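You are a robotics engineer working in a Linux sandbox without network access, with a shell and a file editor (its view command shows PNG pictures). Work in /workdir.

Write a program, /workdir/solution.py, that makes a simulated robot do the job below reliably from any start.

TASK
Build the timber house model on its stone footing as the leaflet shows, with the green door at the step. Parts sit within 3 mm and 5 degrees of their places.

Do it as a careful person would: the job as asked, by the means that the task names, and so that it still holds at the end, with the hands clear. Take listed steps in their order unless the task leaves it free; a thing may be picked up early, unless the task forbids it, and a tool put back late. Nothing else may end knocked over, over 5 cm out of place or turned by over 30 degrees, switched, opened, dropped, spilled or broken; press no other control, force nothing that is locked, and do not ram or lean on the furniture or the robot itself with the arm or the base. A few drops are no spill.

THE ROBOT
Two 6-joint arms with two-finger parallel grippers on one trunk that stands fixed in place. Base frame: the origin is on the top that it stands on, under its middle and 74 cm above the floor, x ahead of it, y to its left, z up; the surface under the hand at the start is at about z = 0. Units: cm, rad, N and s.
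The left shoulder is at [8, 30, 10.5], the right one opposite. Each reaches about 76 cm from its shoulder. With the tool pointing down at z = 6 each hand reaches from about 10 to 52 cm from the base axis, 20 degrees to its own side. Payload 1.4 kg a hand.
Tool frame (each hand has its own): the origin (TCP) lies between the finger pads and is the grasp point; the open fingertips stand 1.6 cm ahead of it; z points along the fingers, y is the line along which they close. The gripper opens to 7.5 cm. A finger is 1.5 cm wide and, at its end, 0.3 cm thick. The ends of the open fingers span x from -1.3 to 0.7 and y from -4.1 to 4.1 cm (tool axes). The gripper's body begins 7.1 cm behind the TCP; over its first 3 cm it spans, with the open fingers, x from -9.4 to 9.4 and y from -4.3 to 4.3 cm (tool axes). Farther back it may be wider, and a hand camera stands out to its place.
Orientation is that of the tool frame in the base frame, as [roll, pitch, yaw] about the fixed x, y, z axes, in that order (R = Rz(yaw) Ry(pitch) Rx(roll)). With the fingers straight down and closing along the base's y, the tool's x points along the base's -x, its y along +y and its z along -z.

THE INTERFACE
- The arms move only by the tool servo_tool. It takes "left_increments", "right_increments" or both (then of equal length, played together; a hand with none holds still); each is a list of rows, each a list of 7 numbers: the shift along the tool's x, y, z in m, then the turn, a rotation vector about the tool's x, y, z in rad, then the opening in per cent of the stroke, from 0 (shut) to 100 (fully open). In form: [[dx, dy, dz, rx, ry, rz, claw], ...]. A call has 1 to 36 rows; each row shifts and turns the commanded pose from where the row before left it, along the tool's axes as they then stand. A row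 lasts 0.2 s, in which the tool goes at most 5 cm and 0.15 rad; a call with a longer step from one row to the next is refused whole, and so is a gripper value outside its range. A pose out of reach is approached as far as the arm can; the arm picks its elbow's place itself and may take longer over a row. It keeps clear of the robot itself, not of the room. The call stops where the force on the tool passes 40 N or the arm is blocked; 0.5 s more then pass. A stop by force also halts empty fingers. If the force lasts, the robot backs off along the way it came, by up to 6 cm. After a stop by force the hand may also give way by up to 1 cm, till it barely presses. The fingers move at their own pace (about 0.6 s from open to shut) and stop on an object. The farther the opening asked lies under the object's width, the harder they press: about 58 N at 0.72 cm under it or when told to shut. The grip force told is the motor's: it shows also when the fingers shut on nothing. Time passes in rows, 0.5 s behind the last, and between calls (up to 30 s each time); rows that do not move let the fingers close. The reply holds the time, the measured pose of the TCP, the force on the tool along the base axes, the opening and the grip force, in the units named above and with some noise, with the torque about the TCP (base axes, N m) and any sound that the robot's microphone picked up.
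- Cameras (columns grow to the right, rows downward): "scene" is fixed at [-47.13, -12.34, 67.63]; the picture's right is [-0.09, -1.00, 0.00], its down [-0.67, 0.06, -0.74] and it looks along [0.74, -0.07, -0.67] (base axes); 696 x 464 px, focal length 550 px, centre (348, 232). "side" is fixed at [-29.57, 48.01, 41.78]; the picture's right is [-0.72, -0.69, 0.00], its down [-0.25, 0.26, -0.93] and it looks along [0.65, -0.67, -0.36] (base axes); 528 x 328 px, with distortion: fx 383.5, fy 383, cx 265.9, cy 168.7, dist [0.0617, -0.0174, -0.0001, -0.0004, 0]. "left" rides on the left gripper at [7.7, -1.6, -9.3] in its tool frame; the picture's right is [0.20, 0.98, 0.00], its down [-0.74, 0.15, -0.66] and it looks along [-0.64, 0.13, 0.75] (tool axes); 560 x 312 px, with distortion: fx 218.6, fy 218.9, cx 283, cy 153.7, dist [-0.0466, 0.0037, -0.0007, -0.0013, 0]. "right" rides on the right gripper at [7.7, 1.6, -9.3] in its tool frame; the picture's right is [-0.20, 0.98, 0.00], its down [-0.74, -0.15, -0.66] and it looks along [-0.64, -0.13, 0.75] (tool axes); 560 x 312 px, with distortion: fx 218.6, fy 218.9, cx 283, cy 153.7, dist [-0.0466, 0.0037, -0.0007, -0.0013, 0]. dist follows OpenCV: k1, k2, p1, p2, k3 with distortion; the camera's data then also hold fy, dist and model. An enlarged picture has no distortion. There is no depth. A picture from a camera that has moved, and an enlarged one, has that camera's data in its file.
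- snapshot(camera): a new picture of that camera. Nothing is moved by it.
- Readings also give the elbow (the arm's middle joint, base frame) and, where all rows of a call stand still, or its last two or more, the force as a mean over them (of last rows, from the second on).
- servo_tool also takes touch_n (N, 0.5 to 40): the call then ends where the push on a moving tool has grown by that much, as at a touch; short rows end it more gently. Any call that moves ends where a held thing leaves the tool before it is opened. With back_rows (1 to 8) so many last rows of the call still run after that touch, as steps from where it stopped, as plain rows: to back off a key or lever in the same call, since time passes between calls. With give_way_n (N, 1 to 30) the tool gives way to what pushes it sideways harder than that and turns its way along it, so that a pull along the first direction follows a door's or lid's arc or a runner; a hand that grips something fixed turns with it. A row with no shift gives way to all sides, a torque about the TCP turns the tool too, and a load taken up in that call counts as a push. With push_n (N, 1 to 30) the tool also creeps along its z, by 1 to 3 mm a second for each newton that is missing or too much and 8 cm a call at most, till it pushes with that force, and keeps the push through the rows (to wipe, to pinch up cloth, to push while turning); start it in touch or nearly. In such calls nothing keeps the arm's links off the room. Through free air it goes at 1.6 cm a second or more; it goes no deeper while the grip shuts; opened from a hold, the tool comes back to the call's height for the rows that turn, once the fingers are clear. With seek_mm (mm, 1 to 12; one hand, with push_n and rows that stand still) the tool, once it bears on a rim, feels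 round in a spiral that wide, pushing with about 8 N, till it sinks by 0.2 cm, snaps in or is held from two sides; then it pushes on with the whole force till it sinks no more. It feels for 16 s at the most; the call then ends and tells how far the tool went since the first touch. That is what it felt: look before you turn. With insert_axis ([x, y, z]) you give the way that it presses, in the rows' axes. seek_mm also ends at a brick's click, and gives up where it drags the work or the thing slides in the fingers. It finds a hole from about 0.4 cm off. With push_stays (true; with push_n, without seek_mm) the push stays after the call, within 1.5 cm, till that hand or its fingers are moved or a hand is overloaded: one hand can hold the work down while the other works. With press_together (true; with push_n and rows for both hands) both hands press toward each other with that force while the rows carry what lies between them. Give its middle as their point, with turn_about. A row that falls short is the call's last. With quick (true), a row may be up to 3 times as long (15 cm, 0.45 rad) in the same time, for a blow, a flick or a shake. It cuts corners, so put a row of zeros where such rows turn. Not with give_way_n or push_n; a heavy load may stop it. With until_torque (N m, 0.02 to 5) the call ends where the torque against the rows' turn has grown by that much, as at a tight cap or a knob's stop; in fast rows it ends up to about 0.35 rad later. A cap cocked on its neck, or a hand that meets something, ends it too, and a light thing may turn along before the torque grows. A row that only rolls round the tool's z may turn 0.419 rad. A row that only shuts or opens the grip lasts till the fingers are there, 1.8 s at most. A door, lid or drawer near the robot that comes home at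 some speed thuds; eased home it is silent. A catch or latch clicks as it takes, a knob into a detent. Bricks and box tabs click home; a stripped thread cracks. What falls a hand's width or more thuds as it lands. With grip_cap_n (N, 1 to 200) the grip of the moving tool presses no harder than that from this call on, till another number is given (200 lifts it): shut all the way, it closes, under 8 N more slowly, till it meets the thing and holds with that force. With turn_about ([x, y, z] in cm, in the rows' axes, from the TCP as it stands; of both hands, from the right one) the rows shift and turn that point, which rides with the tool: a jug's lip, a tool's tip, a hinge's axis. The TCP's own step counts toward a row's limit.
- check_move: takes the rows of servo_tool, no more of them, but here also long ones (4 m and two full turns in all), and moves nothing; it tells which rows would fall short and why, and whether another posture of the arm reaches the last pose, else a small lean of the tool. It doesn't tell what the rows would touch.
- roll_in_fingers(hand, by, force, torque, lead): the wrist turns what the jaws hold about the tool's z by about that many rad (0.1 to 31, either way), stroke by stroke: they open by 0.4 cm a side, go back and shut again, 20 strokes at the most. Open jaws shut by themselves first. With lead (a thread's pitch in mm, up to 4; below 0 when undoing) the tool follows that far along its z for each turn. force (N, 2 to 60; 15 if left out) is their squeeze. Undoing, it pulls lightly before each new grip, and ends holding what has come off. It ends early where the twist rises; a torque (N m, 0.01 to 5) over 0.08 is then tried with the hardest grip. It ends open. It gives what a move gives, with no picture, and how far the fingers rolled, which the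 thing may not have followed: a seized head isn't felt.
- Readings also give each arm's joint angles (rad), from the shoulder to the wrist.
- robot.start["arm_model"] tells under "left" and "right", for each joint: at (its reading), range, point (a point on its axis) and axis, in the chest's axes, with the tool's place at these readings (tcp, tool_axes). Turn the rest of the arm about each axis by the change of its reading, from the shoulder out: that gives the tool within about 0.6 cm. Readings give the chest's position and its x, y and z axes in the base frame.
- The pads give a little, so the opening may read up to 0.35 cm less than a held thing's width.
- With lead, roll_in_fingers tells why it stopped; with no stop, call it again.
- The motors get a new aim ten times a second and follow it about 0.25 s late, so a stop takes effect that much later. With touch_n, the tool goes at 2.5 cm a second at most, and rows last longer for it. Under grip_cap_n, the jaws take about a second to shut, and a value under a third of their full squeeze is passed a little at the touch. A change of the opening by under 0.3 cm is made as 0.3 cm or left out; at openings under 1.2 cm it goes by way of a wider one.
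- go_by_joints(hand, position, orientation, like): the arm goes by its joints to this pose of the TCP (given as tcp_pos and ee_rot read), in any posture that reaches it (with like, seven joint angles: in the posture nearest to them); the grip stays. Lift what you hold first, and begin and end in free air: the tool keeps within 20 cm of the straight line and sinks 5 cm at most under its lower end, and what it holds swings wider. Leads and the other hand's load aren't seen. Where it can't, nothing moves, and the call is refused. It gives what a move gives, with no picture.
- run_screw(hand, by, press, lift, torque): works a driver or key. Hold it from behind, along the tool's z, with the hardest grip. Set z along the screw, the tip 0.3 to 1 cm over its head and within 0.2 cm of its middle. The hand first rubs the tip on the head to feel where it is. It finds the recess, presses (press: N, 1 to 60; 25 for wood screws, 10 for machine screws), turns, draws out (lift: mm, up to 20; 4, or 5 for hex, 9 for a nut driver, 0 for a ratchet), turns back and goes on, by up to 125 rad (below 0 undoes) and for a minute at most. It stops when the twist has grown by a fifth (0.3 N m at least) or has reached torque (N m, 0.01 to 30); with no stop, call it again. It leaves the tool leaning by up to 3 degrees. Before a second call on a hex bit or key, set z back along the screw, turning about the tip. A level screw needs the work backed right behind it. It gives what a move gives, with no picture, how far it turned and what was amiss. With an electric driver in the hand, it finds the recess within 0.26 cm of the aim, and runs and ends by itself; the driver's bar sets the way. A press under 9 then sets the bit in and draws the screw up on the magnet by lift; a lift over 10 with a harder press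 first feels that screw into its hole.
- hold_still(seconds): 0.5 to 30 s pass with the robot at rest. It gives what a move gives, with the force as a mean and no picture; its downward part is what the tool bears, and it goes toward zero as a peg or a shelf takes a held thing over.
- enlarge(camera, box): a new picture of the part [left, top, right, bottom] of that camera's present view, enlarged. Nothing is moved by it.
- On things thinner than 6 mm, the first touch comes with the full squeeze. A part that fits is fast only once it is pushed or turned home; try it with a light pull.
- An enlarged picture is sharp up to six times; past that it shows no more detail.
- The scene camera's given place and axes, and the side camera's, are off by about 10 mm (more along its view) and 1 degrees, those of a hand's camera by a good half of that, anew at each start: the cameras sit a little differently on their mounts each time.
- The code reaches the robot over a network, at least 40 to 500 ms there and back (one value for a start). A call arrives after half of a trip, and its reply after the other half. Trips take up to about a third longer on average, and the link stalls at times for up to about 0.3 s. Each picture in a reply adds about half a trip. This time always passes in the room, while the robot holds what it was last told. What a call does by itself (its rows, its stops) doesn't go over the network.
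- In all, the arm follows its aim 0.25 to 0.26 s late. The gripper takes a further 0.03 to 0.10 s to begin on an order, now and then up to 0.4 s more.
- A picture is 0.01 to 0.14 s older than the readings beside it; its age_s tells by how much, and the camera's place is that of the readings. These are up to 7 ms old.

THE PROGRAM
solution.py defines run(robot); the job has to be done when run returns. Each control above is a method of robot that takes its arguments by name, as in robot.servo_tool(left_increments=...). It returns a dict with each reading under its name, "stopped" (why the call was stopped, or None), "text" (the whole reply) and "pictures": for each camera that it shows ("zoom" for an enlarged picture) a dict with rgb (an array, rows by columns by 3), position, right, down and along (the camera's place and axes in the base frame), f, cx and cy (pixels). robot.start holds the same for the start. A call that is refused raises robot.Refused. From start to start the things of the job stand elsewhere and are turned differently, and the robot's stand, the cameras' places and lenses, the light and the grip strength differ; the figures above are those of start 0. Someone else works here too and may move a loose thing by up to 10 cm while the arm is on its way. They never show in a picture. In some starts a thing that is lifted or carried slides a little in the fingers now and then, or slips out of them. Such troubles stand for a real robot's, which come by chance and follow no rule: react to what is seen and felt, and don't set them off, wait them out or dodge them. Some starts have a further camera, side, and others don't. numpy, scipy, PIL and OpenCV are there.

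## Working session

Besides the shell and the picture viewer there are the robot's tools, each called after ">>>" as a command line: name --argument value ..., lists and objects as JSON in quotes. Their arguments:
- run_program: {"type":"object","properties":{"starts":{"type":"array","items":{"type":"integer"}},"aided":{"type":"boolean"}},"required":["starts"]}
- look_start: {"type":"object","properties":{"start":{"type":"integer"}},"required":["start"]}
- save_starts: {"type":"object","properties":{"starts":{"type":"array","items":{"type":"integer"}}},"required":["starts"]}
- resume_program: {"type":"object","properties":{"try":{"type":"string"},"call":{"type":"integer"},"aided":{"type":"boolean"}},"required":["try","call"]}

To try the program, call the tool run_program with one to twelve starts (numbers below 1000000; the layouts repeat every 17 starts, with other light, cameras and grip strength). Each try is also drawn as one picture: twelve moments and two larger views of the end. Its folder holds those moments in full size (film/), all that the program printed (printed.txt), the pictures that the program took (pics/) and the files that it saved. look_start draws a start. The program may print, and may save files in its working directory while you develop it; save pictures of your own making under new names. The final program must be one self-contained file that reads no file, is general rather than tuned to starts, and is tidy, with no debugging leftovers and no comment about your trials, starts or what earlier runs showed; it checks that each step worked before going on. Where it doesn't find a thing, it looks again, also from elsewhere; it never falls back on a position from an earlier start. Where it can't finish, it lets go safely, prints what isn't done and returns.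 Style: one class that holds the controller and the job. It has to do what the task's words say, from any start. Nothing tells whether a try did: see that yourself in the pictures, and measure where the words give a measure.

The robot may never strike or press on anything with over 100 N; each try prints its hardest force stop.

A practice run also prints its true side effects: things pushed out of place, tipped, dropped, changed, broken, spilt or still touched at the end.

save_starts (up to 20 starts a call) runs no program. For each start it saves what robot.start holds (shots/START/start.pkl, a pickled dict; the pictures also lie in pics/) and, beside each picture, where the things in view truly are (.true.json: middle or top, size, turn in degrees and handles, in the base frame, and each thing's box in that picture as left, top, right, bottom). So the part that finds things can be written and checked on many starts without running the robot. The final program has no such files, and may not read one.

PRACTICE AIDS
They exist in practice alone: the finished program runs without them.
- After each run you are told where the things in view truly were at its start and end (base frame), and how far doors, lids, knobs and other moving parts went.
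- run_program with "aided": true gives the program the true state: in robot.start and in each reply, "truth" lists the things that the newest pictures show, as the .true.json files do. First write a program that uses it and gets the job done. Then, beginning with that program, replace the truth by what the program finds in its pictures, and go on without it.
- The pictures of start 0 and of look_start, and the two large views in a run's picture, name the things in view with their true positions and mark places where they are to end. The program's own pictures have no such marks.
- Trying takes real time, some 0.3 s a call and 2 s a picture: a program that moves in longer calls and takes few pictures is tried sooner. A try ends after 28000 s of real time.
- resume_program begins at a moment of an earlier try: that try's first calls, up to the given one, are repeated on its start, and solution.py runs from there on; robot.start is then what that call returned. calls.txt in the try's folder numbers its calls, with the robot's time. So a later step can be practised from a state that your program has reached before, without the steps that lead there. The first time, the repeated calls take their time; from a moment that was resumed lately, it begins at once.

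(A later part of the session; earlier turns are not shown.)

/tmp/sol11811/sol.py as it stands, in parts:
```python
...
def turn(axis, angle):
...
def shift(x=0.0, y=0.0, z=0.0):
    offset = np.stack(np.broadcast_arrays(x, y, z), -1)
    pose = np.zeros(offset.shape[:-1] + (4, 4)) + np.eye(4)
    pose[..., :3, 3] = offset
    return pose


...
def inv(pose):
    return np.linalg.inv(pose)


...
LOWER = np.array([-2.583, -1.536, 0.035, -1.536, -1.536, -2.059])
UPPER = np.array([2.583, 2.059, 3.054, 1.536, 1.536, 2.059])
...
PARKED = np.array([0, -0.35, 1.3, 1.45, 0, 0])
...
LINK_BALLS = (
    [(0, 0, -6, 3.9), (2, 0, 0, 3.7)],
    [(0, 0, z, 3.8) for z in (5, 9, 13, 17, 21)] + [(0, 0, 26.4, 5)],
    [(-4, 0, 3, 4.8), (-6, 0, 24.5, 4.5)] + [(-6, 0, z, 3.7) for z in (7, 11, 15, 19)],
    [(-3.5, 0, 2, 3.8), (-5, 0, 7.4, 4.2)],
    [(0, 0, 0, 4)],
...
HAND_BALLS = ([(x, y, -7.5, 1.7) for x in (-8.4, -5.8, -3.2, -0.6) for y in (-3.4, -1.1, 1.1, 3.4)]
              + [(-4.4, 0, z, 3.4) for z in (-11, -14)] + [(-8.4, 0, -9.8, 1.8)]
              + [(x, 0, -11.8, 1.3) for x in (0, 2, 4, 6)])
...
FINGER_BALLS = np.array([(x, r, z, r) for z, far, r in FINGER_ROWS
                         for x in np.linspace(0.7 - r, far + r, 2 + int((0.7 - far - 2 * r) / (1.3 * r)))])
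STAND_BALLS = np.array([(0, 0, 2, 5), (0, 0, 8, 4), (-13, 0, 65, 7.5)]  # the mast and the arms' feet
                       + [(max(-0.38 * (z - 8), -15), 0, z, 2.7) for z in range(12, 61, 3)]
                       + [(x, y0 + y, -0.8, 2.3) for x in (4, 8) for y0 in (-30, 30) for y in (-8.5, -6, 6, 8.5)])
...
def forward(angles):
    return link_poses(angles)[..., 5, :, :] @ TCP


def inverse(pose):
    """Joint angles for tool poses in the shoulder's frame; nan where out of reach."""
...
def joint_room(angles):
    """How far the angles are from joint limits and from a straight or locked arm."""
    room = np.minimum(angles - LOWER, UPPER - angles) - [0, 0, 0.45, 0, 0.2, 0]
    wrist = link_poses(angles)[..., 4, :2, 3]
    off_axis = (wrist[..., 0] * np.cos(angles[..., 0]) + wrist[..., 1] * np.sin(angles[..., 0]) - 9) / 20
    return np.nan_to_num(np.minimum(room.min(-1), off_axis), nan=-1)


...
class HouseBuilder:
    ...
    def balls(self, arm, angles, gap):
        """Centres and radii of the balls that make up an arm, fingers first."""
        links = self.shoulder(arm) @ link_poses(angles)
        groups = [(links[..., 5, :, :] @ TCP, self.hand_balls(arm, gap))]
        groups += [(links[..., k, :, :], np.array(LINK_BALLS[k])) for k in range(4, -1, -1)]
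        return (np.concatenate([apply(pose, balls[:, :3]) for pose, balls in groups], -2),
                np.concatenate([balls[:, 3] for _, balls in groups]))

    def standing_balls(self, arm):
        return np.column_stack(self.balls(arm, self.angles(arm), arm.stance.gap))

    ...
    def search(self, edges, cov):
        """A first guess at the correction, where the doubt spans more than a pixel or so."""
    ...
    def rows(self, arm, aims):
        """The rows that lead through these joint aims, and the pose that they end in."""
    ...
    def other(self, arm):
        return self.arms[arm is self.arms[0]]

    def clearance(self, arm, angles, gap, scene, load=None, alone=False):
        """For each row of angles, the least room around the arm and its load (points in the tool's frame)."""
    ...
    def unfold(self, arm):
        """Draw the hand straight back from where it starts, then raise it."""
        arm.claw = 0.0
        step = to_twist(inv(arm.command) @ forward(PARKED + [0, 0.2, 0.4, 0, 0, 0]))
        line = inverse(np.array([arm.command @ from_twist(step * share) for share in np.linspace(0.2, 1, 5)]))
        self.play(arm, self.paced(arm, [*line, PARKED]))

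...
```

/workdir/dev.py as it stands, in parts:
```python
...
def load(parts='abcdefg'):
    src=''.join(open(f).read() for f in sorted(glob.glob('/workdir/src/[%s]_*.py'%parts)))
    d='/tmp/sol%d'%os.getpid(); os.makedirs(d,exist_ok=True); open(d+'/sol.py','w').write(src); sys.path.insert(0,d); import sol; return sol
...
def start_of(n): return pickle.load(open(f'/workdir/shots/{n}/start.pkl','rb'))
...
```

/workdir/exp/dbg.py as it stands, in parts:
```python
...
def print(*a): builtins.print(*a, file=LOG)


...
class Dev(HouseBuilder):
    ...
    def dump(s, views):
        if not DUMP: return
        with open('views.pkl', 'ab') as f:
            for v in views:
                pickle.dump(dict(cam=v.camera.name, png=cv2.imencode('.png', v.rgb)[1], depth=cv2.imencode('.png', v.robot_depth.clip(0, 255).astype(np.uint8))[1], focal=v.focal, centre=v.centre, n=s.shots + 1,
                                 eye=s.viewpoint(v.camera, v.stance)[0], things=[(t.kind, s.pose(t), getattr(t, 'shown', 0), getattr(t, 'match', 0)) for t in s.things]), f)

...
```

```bash
cd /workdir && cat > exp/selfcol.py <<'E'


class Scenario(Dev):
    def work(s):
        import re
        for arm in s.arms: s.unfold(arm)
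        R = np.random.default_rng(1); out = []
        for n in range(1500):
            arm = s.arms[n % 2]
            while True:
                c = [(6, 30 * arm.side), (6, -30 * arm.side), (0, 0)][(n // 2) % 3]
                r, a = R.uniform(4, 17), R.uniform(0, 2 * np.pi)
                p = [c[0] + r * np.cos(a), c[1] + r * np.sin(a), R.choice([R.uniform(1.5, 7), R.uniform(1.5, 25)])]
                T = shift(*p) @ turn(2, R.uniform(0, 7)) @ turn(1, np.pi + R.uniform(0, 1.1)) @ turn(2, R.uniform(0, 7))
                q = inverse(inv(arm.shoulder) @ T)
                if joint_room(q) > 0.02 and p[0] > -12: break
            via = q - [0, 0.25, 0.35, -0.4, 0, 0]
            via = np.clip(via, LOWER + 0.05, UPPER - 0.05)
            aims = np.vstack([np.linspace(arm.aim, via, 17)[1:], np.linspace(via, q, 21)[1:]])
            arm.claw = float(R.choice([0, 50]))
            try: text = s.robot._r.check_move(**s.rows(arm, aims)[0])['text']
            except s.robot.Refused as e: text = 'REFUSED ' + str(e)
            out.append((arm.name, aims, arm.claw, text, s.other(arm).aim))
            if n % 100 == 99: pickle.dump(out, open('checks.pkl', 'wb'))
        print('done')
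E
./mk selfcol
```

```text
(no output)
```

>>> run_program --starts '[1]' --aided true

```text
start 1: the program ran to its end; ended at 165 s after 1502 calls; force stops 0; side effects: none; picture: runs/033_start1/film.png
truly, at the start (base frame, cm): stone footing middle [39.0, 16.9, 1.3], turned -84.0 degrees; corner post middle [19.9, 22.0, 4.9], turned -87.0 degrees; corner post middle [16.4, 36.2, 4.9], turned -14.0 degrees; corner post middle [23.6, 40.5, 4.9], turned -120.0 degrees; corner post middle [28.9, 56.3, 4.9], turned 4.0 degrees; window wall middle [35.9, 37.7, 3.9], turned -25.0 degrees; end wall middle [33.6, 32.7, 3.9], turned -25.0 degrees; end wall middle [38.2, 42.7, 3.9], turned -25.0 degrees; door wall middle [40.6, 47.7, 3.9], turned -25.0 degrees; wall plate middle [13.9, 3.0, 0.5], turned -104.0 degrees; wall plate middle [21.9, -12.1, 0.5], turned -90.0 degrees; gable middle [37.8, 0.1, 2.3], turned -90.0 degrees; gable middle [37.3, -6.6, 2.3], turned -115.0 degrees; ridge beam middle [29.5, -8.0, 2.6], turned -90.0 degrees; roof middle [44.4, -20.6, 3.2], turned -88.0 degrees; chimney middle [26.6, -24.2, 1.5], turned -78.0 degrees
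truly, at the end (base frame, cm): stone footing middle [39.0, 16.9, 1.3], turned -84.0 degrees; corner post middle [19.9, 22.0, 4.9], turned -87.0 degrees; corner post middle [16.4, 36.2, 4.9], turned -14.0 degrees; corner post middle [23.6, 40.5, 4.9], turned -120.0 degrees; corner post middle [28.9, 56.3, 4.9], turned 4.0 degrees; window wall middle [35.9, 37.7, 3.9], turned -25.0 degrees; end wall middle [33.6, 32.7, 3.9], turned -25.0 degrees; end wall middle [38.2, 42.7, 3.9], turned -25.0 degrees; door wall middle [40.6, 47.7, 3.9], turned -25.0 degrees; wall plate middle [13.9, 3.0, 0.5], turned -104.0 degrees; wall plate middle [21.9, -12.1, 0.5], turned -90.0 degrees; gable middle [37.8, 0.1, 2.3], turned -90.0 degrees; gable middle [37.3, -6.6, 2.3], turned -115.0 degrees; ridge beam middle [29.5, -8.0, 2.6], turned -90.0 degrees; roof middle [44.4, -20.6, 3.2], turned -88.0 degrees; chimney middle [26.6, -24.2, 1.5], turned -78.0 degrees
done END troubles 0 call 2 clock 6 cpu 13
```

```bash
cd /workdir && cat > /tmp/c1.py <<'E'
from dev import *
import re,collections
D=pickle.load(open('runs/033_start1/checks.pkl','rb'))
b=HouseBuilder(Record(Refused=KeyError,start=start_of(1)))
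for a in b.arms: a.errors=a.errors*0
print(collections.Counter((re.search(r'\(row \d+: ([^;]*)',t) or [0,t[:30]])[1] for _,_,_,t,_ in D))
def parts(arm,q,gap):
    c,r=b.balls(arm,q,gap); nf=2*len(FINGER_BALLS); nh=len(r)-15
    groups={'finger':slice(0,nf),'lens':slice(nf,nf+1),'hand':slice(nf+1,nh),'wrist':slice(nh,nh+3),'fore':slice(nh+3,nh+9)}
    return c,r,groups
S_=[]
for name,aims,claw,t,_ in D:
    if t.startswith('REFUSED'): continue
    m=re.search(r'\(row (\d+): ([^;]*); short by ([\d.]+) cm and ([\d.]+)',t); arm=b.cameras[name]
    k=int(m[1])-1 if m else 36
    S_.append((name,aims,claw,k,m and m[2],m and float(m[3])))
pickle.dump(S_,open('/tmp/c1.pkl','wb'))
arm=b.arms[0]; c,r=b.balls(arm,PARKED,3); print(len(r),2*len(FINGER_BALLS),len(HAND_BALLS),[len(x) for x in LINK_BALLS])
for t in [d[3] for d in D[:12]]: print(t[:250])
E
./py /tmp/c1.py
```

```text
Counter({'every row is in reach': 642, "the arm would meet the robot's body": 611, 'the arm would meet the other arm': 246, 'joint 4 at its end (1 is at the shoulder)': 1})
117 76 23 [2, 6, 6, 2, 1]
left hand would fall short: row 24, 25, 26, 27, 28, 29, 30, 31, 32, 33, 34, 35, 36 (row 24: the arm would meet the robot's body; short by 0.5 cm and 0.017 rad; no clear posture reaches the last pose from here; it does with the tool turned by [-0.314,
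every row is in reach
left hand would fall short: row 34, 35, 36 (row 34: the arm would meet the robot's body; short by 1.0 cm and 0.017 rad; no clear posture reaches the last pose from here)
every row is in reach
every row is in reach
right hand would fall short: row 15, 16, 17, 18, 19, 20, 21, 22, 23, 24, 25, 26, 27, 28, 29, 30, 31, 32, 33, 34, 35, 36 (row 15: the arm would meet the robot's body; short by 2.8 cm and 0.122 rad; no clear posture reaches the last pose from here)
left hand would fall short: row 27, 28, 29, 30, 31, 32, 33, 34, 35, 36 (row 27: the arm would meet the robot's body; short by 0.4 cm and 0.017 rad; no clear posture reaches the last pose from here)
right hand would fall short: row 32, 33, 34, 35, 36 (row 32: the arm would meet the robot's body; short by 0.5 cm and 0.017 rad; no clear posture reaches the last pose from here)
every row is in reach
right hand would fall short: row 16, 17, 18, 19, 20, 21, 22, 23, 24, 25, 26, 27, 28, 29, 30, 31, 32, 33, 34, 35, 36 (row 16: the arm would meet the other arm; short by 3.1 cm and 0.07 rad; no clear posture reaches the last pose from here; it does wit
left hand would fall short: row 16, 17, 18, 19, 20, 21, 22, 23, 24, 25, 26, 27, 28, 29, 30, 31, 32, 33, 34, 35, 36 (row 16: the arm would meet the robot's body; short by 1.7 cm and 0.07 rad; no clear posture reaches the last pose from here)
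right hand would fall short: row 15, 16, 26, 27, 28, 29, 30, 31, 32, 33, 34, 35, 36 (row 15: the arm would meet the robot's body; short by 2.7 cm and 0.052 rad; no clear posture reaches the last pose from here; it does with the tool turned by [-0.14,
```

```bash
cd /workdir && cat > /tmp/c2.py <<'E'
from dev import *
import collections
D=pickle.load(open('/tmp/c1.pkl','rb'))
b=HouseBuilder(Record(Refused=KeyError,start=start_of(1))); b.bounds=b.bounds-[0,0,100]
for a in b.arms:
    a.errors=a.errors*0; a.aim=PARKED; a.stance=Record(read=PARKED,torque=np.zeros(6),gap=0,lag=np.zeros(6))
def self_room(arm,q,gap):
    c,r=b.balls(arm,q,gap); names=np.array(['finger']*76+['lens']+['hand']*23+['wrist']*3+['fore']*6+['upper']*6+['base']*2)
    o=b.standing_balls(b.other(arm)); own=np.c_[c,r]
    T={'mast':STAND_BALLS[:-16],'feet':STAND_BALLS[-16:],'ownbase':own[-2:],'ownupper':own[-8:-2],'obase':o[-2:],'oarm':o[:-2]}
    res=[]
    for k,B in T.items():
        n=102 if k.startswith('own') else 115
        d=(cdist(c[:n],B[:,:3])-B[:,3]).min(1)-r[:n]; res.append((round(d.min(),1),k,names[d.argmin()],c[d.argmin()].round(1)))
    return sorted(res,key=lambda x:x[0])
if __name__=='__main__':
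  rows=collections.defaultdict(list); acc=collections.defaultdict(list); mism=[]
  for name,aims,claw,k,why,short in D:
    arm=b.cameras[name]; gap=claw*.075
    if k<36 and k>0 and 'meet' in why:
        q=aims[k]; q0=aims[k-1]; step=np.linalg.norm((forward(q)-forward(q0))[:3,3]); q=q+(q0-q)*min(short/max(step,1e-3),1)*0.8
        res=self_room(arm,q,gap); mine=b.clearance(arm,q[None],gap,[],alone='body' in why)[0]
        rows[(why[-9:],res[0][1],res[0][2])].append(res[0][0])
        if mine>0.05: mism.append((why[-9:],round(mine,1),res[0],res[1][:3]))
    if k>0:
        res=self_room(arm,aims[k-1],gap); acc[(res[0][1],res[0][2])].append(res[0][0])
  for k,v in sorted(rows.items()):
    a=acc[k[1:]]; print(k,len(v),np.percentile(v,[5,25,50,75,95,100]),'accepted',len(a),np.percentile(a,[0,5,25]) if a else '')
  print(len(mism),collections.Counter((m[0],m[2][1],m[2][2]) for m in mism))
E
./py /tmp/c2.py | sed 's/np.str_//g'
```

```text
("ot's body", 'feet', ('finger')) 29 [-0.02  1.2   2.3   3.5   4.3   5.  ] accepted 123 [-0.8   0.51  2.05]
("ot's body", 'feet', ('lens')) 2 [1.56 1.8  2.1  2.4  2.64 2.7 ] accepted 4 [1.6  1.8  2.58]
("ot's body", 'mast', ('finger')) 104 [-1.9  -1.1  -0.55 -0.18  0.38  0.7 ] accepted 184 [-2.3 -1.5 -0.2]
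("ot's body", 'mast', ('fore')) 46 [-0.18  0.    0.25  0.5   1.6   4.1 ] accepted 63 [-0.1  0.   0.2]
("ot's body", 'mast', ('hand')) 108 [-1.4  -1.1  -0.8  -0.4   0.33  0.8 ] accepted 162 [-1.7 -1.1 -0.3]
("ot's body", 'mast', ('lens')) 51 [-1.2  -0.9  -0.6  -0.3   0.15  2.3 ] accepted 113 [-1.4 -0.9  0. ]
("ot's body", 'mast', ('wrist')) 68 [-1.2  -0.8  -0.2   0.3   2.56  4.1 ] accepted 84 [-1.2 -0.5  0.1]
("ot's body", 'oarm', ('finger')) 5 [0.26 2.1  2.4  2.5  2.82 2.9 ] accepted 167 [-2.7 -1.8 -0.5]
("ot's body", 'oarm', ('hand')) 7 [0.25 1.3  1.5  1.8  2.15 2.3 ] accepted 77 [-2.1  -0.86  0.2 ]
("ot's body", 'oarm', ('lens')) 1 [1.9 1.9 1.9 1.9 1.9 1.9] accepted 19 [-1.3  -1.21 -0.6 ]
("ot's body", 'oarm', ('wrist')) 4 [1.   1.   1.35 1.82 2.12 2.2 ] accepted 55 [-0.8   0.19  0.9 ]
("ot's body", 'obase', ('finger')) 15 [0.81 1.2  1.7  2.2  3.44 4.  ] accepted 38 [0.6  0.8  1.12]
("ot's body", 'obase', ('hand')) 2 [1.35 1.55 1.8  2.05 2.25 2.3 ] accepted 15 [0.7  1.19 2.  ]
("ot's body", 'ownbase', ('finger')) 41 [-1.2 -0.1  0.5  1.5  3.2  3.6] accepted 97 [-1.4  -0.64  0.7 ]
("ot's body", 'ownbase', ('hand')) 26 [0.1  0.33 1.15 2.15 3.77 4.4 ] accepted 68 [0.2  0.24 1.38]
("ot's body", 'ownbase', ('lens')) 5 [0.24 0.4  1.7  2.2  2.36 2.4 ] accepted 25 [0.3  0.34 1.1 ]
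("ot's body", 'ownupper', ('hand')) 1 [0.4 0.4 0.4 0.4 0.4 0.4] accepted 11 [0.4  0.95 2.25]
("ot's body", 'ownupper', ('lens')) 96 [-1.5 -1.  -0.7  0.   1.2  3.1] accepted 183 [-1.6 -1.2 -0.7]
('other arm', 'mast', ('lens')) 1 [1.9 1.9 1.9 1.9 1.9 1.9] accepted 113 [-1.4 -0.9  0. ]
('other arm', 'oarm', ('finger')) 127 [-2.04 -1.   -0.3   0.3   1.94  3.6 ] accepted 167 [-2.7 -1.8 -0.5]
('other arm', 'oarm', ('hand')) 59 [-1.5  -0.5   0.3   2.25  3.61  4.3 ] accepted 77 [-2.1  -0.86  0.2 ]
('other arm', 'oarm', ('lens')) 10 [-1.35 -0.97 -0.65  0.1   2.21  2.3 ] accepted 19 [-1.3  -1.21 -0.6 ]
('other arm', 'oarm', ('wrist')) 34 [-0.97  0.53  0.9   3.12  4.13  4.4 ] accepted 55 [-0.8   0.19  0.9 ]
('other arm', 'obase', ('finger')) 13 [0.66 0.9  1.3  1.5  1.9  2.2 ] accepted 38 [0.6  0.8  1.12]
('other arm', 'obase', ('lens')) 2 [0.15 0.33 0.55 0.78 0.95 1.  ] accepted 4 [0.1  0.15 0.33]
155 Counter({("ot's body", 'feet', ('finger')): 23, ('other arm', 'oarm', ('hand')): 22, ('other arm', 'oarm', ('wrist')): 16, ('other arm', 'oarm', ('finger')): 14, ("ot's body", 'mast', ('finger')): 12, ("ot's body", 'ownbase', ('finger')): 12, ("ot's body", 'mast', ('fore')): 11, ("ot's body", 'mast', ('wrist')): 10, ("ot's body", 'ownbase', ('hand')): 8, ("ot's body", 'oarm', ('hand')): 4, ("ot's body", 'ownupper', ('lens')): 4, ("ot's body", 'oarm', ('wrist')): 3, ("ot's body", 'oarm', ('finger')): 3, ("ot's body", 'ownbase', ('lens')): 2, ('other arm', 'oarm', ('lens')): 2, ("ot's body", 'feet', ('lens')): 2, ("ot's body", 'obase', ('finger')): 2, ("ot's body", 'mast', ('lens')): 2, ("ot's body", 'oarm', ('lens')): 1, ("ot's body", 'mast', ('hand')): 1, ('other arm', 'mast', ('lens')): 1})
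```

```bash
cd /workdir && cat > /tmp/c3.py <<'E'
import sys; sys.path.insert(0,'/tmp')
from c2 import *
from scipy.spatial import cKDTree
pts=[];ref=[]
for name,aims,claw,k,why,short in D:
    arm=b.cameras[name]; gap=claw*.075
    if k>16:
        c,r=b.balls(arm,aims[16:k],gap); p=np.concatenate([c[:,:100],np.broadcast_to(r[:100,None],(len(c),100,1))],-1).reshape(-1,4); p[:,1]*=-arm.side; pts.append(p)
    if 0<k<36 and 'body' in why:
        res=self_room(arm,aims[k],gap)
        if res[0][0]>0.7:
            c,r=b.balls(arm,aims[k],gap); p=np.c_[c,r][:100]; p[:,1]*=-arm.side; ref.append(p)
P=np.vstack(pts); P=P[P[:,2]<22]; print(len(P),len(ref))
ims=[]
for z in (1,3,5,8,12,17):
    im=np.full((1000,400,3),60,np.uint8); Q=P[np.abs(P[:,2]-z)<P[:,3]+0.5]
    for x,y,zz,r in Q: cv2.circle(im,(int((x+16)*10),int((50-y)*10)),int(10*np.sqrt(max(r*r-max(abs(zz-z)-.5,0)**2,0))),(255,255,255),-1)
    for B in [STAND_BALLS]+[b.standing_balls(a)[-8:] for a in b.arms]:
        for x,y,zz,r in B:
            if abs(zz-z)<r: cv2.circle(im,(int((x+16)*10),int((50-y)*10)),int(10*np.sqrt(r*r-(zz-z)**2)),(0,200,0),1)
    for p in ref:
        for x,y,zz,r in p[[0,38]]:
            if abs(zz-z)<1.5: cv2.circle(im,(int((x+16)*10),int((50-y)*10)),3,(0,0,255),-1)
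    cv2.putText(im,'z=%d'%z,(5,20),0,.7,(0,255,255),2); ims.append(im)
cv2.imwrite('v/a.png',cv2.resize(np.hstack(ims),None,fx=.7,fy=.7,interpolation=cv2.INTER_AREA))
E
./py /tmp/c3.py
```

```text
1397804 104
```

View /workdir/v/a.png

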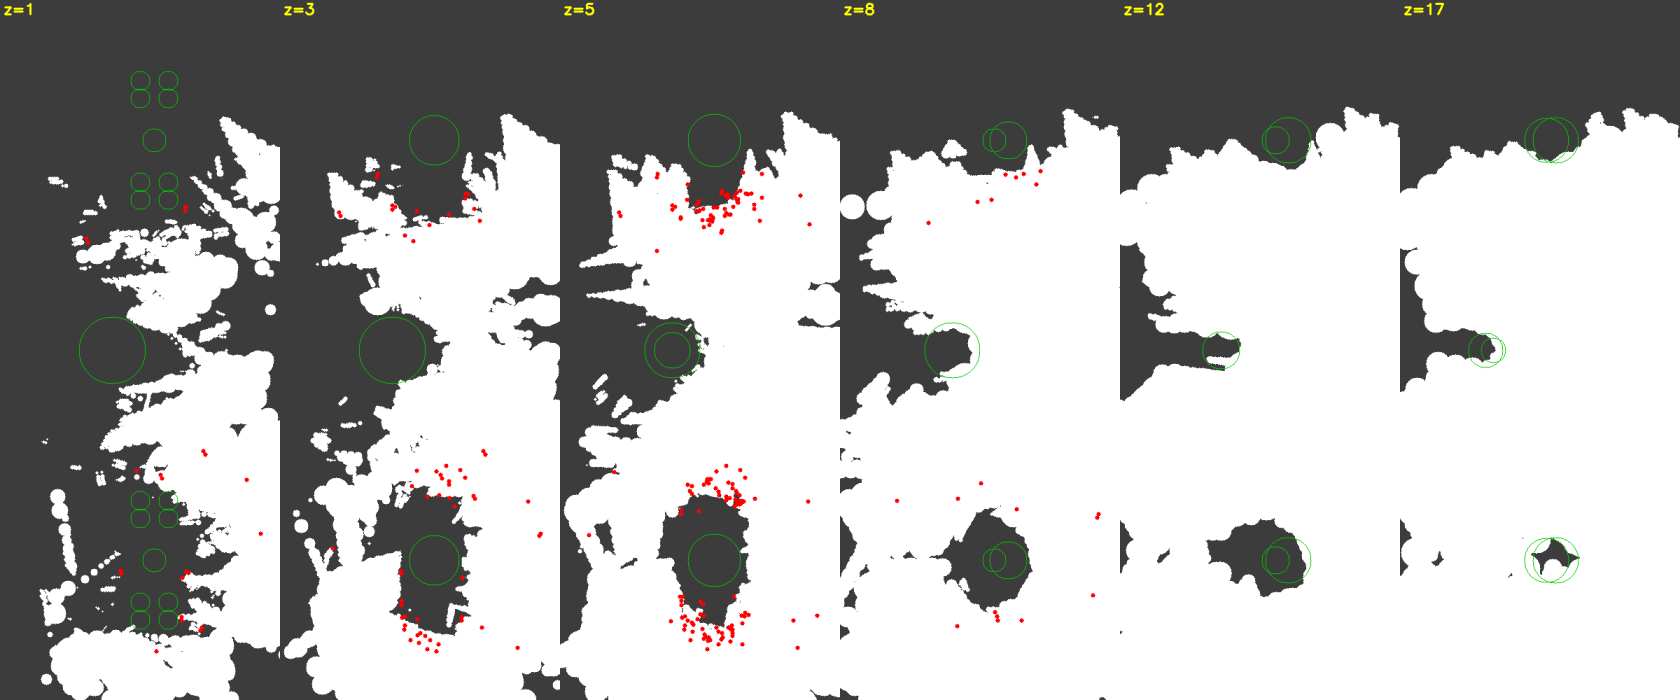

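```bash
cd /workdir; ls; wc -l src/*.py; cat mk mkfinal
```

```text
dev.py
ed.py
exp
lg
mk
mkfinal
mont.py
pics
py
runs
shots
show
solution.py
src
start0
sumdrop
v
   510 src/a_math.py
   181 src/b_pic.py
   301 src/c_filter.py
   263 src/d_move.py
   522 src/e_find.py
   190 src/f_plan.py
   306 src/g_job.py
  2273 total
#!/bin/bash
cd /workdir; cat src/*.py exp/dbg.py > solution.py; [ -n "$1" ] && cat exp/$1.py >> solution.py; python3 -m pyflakes solution.py 2>/dev/null; python3 -c "import ast;ast.parse(open('solution.py').read())"
#!/bin/bash
cd /workdir; cat src/*.py exp/fin.py | grep -v '# DEBUG' > solution.py; python3 -c "import ast;ast.parse(open('solution.py').read())"; awk 'length>120{print FILENAME": "FNR" "length}' solution.py
```

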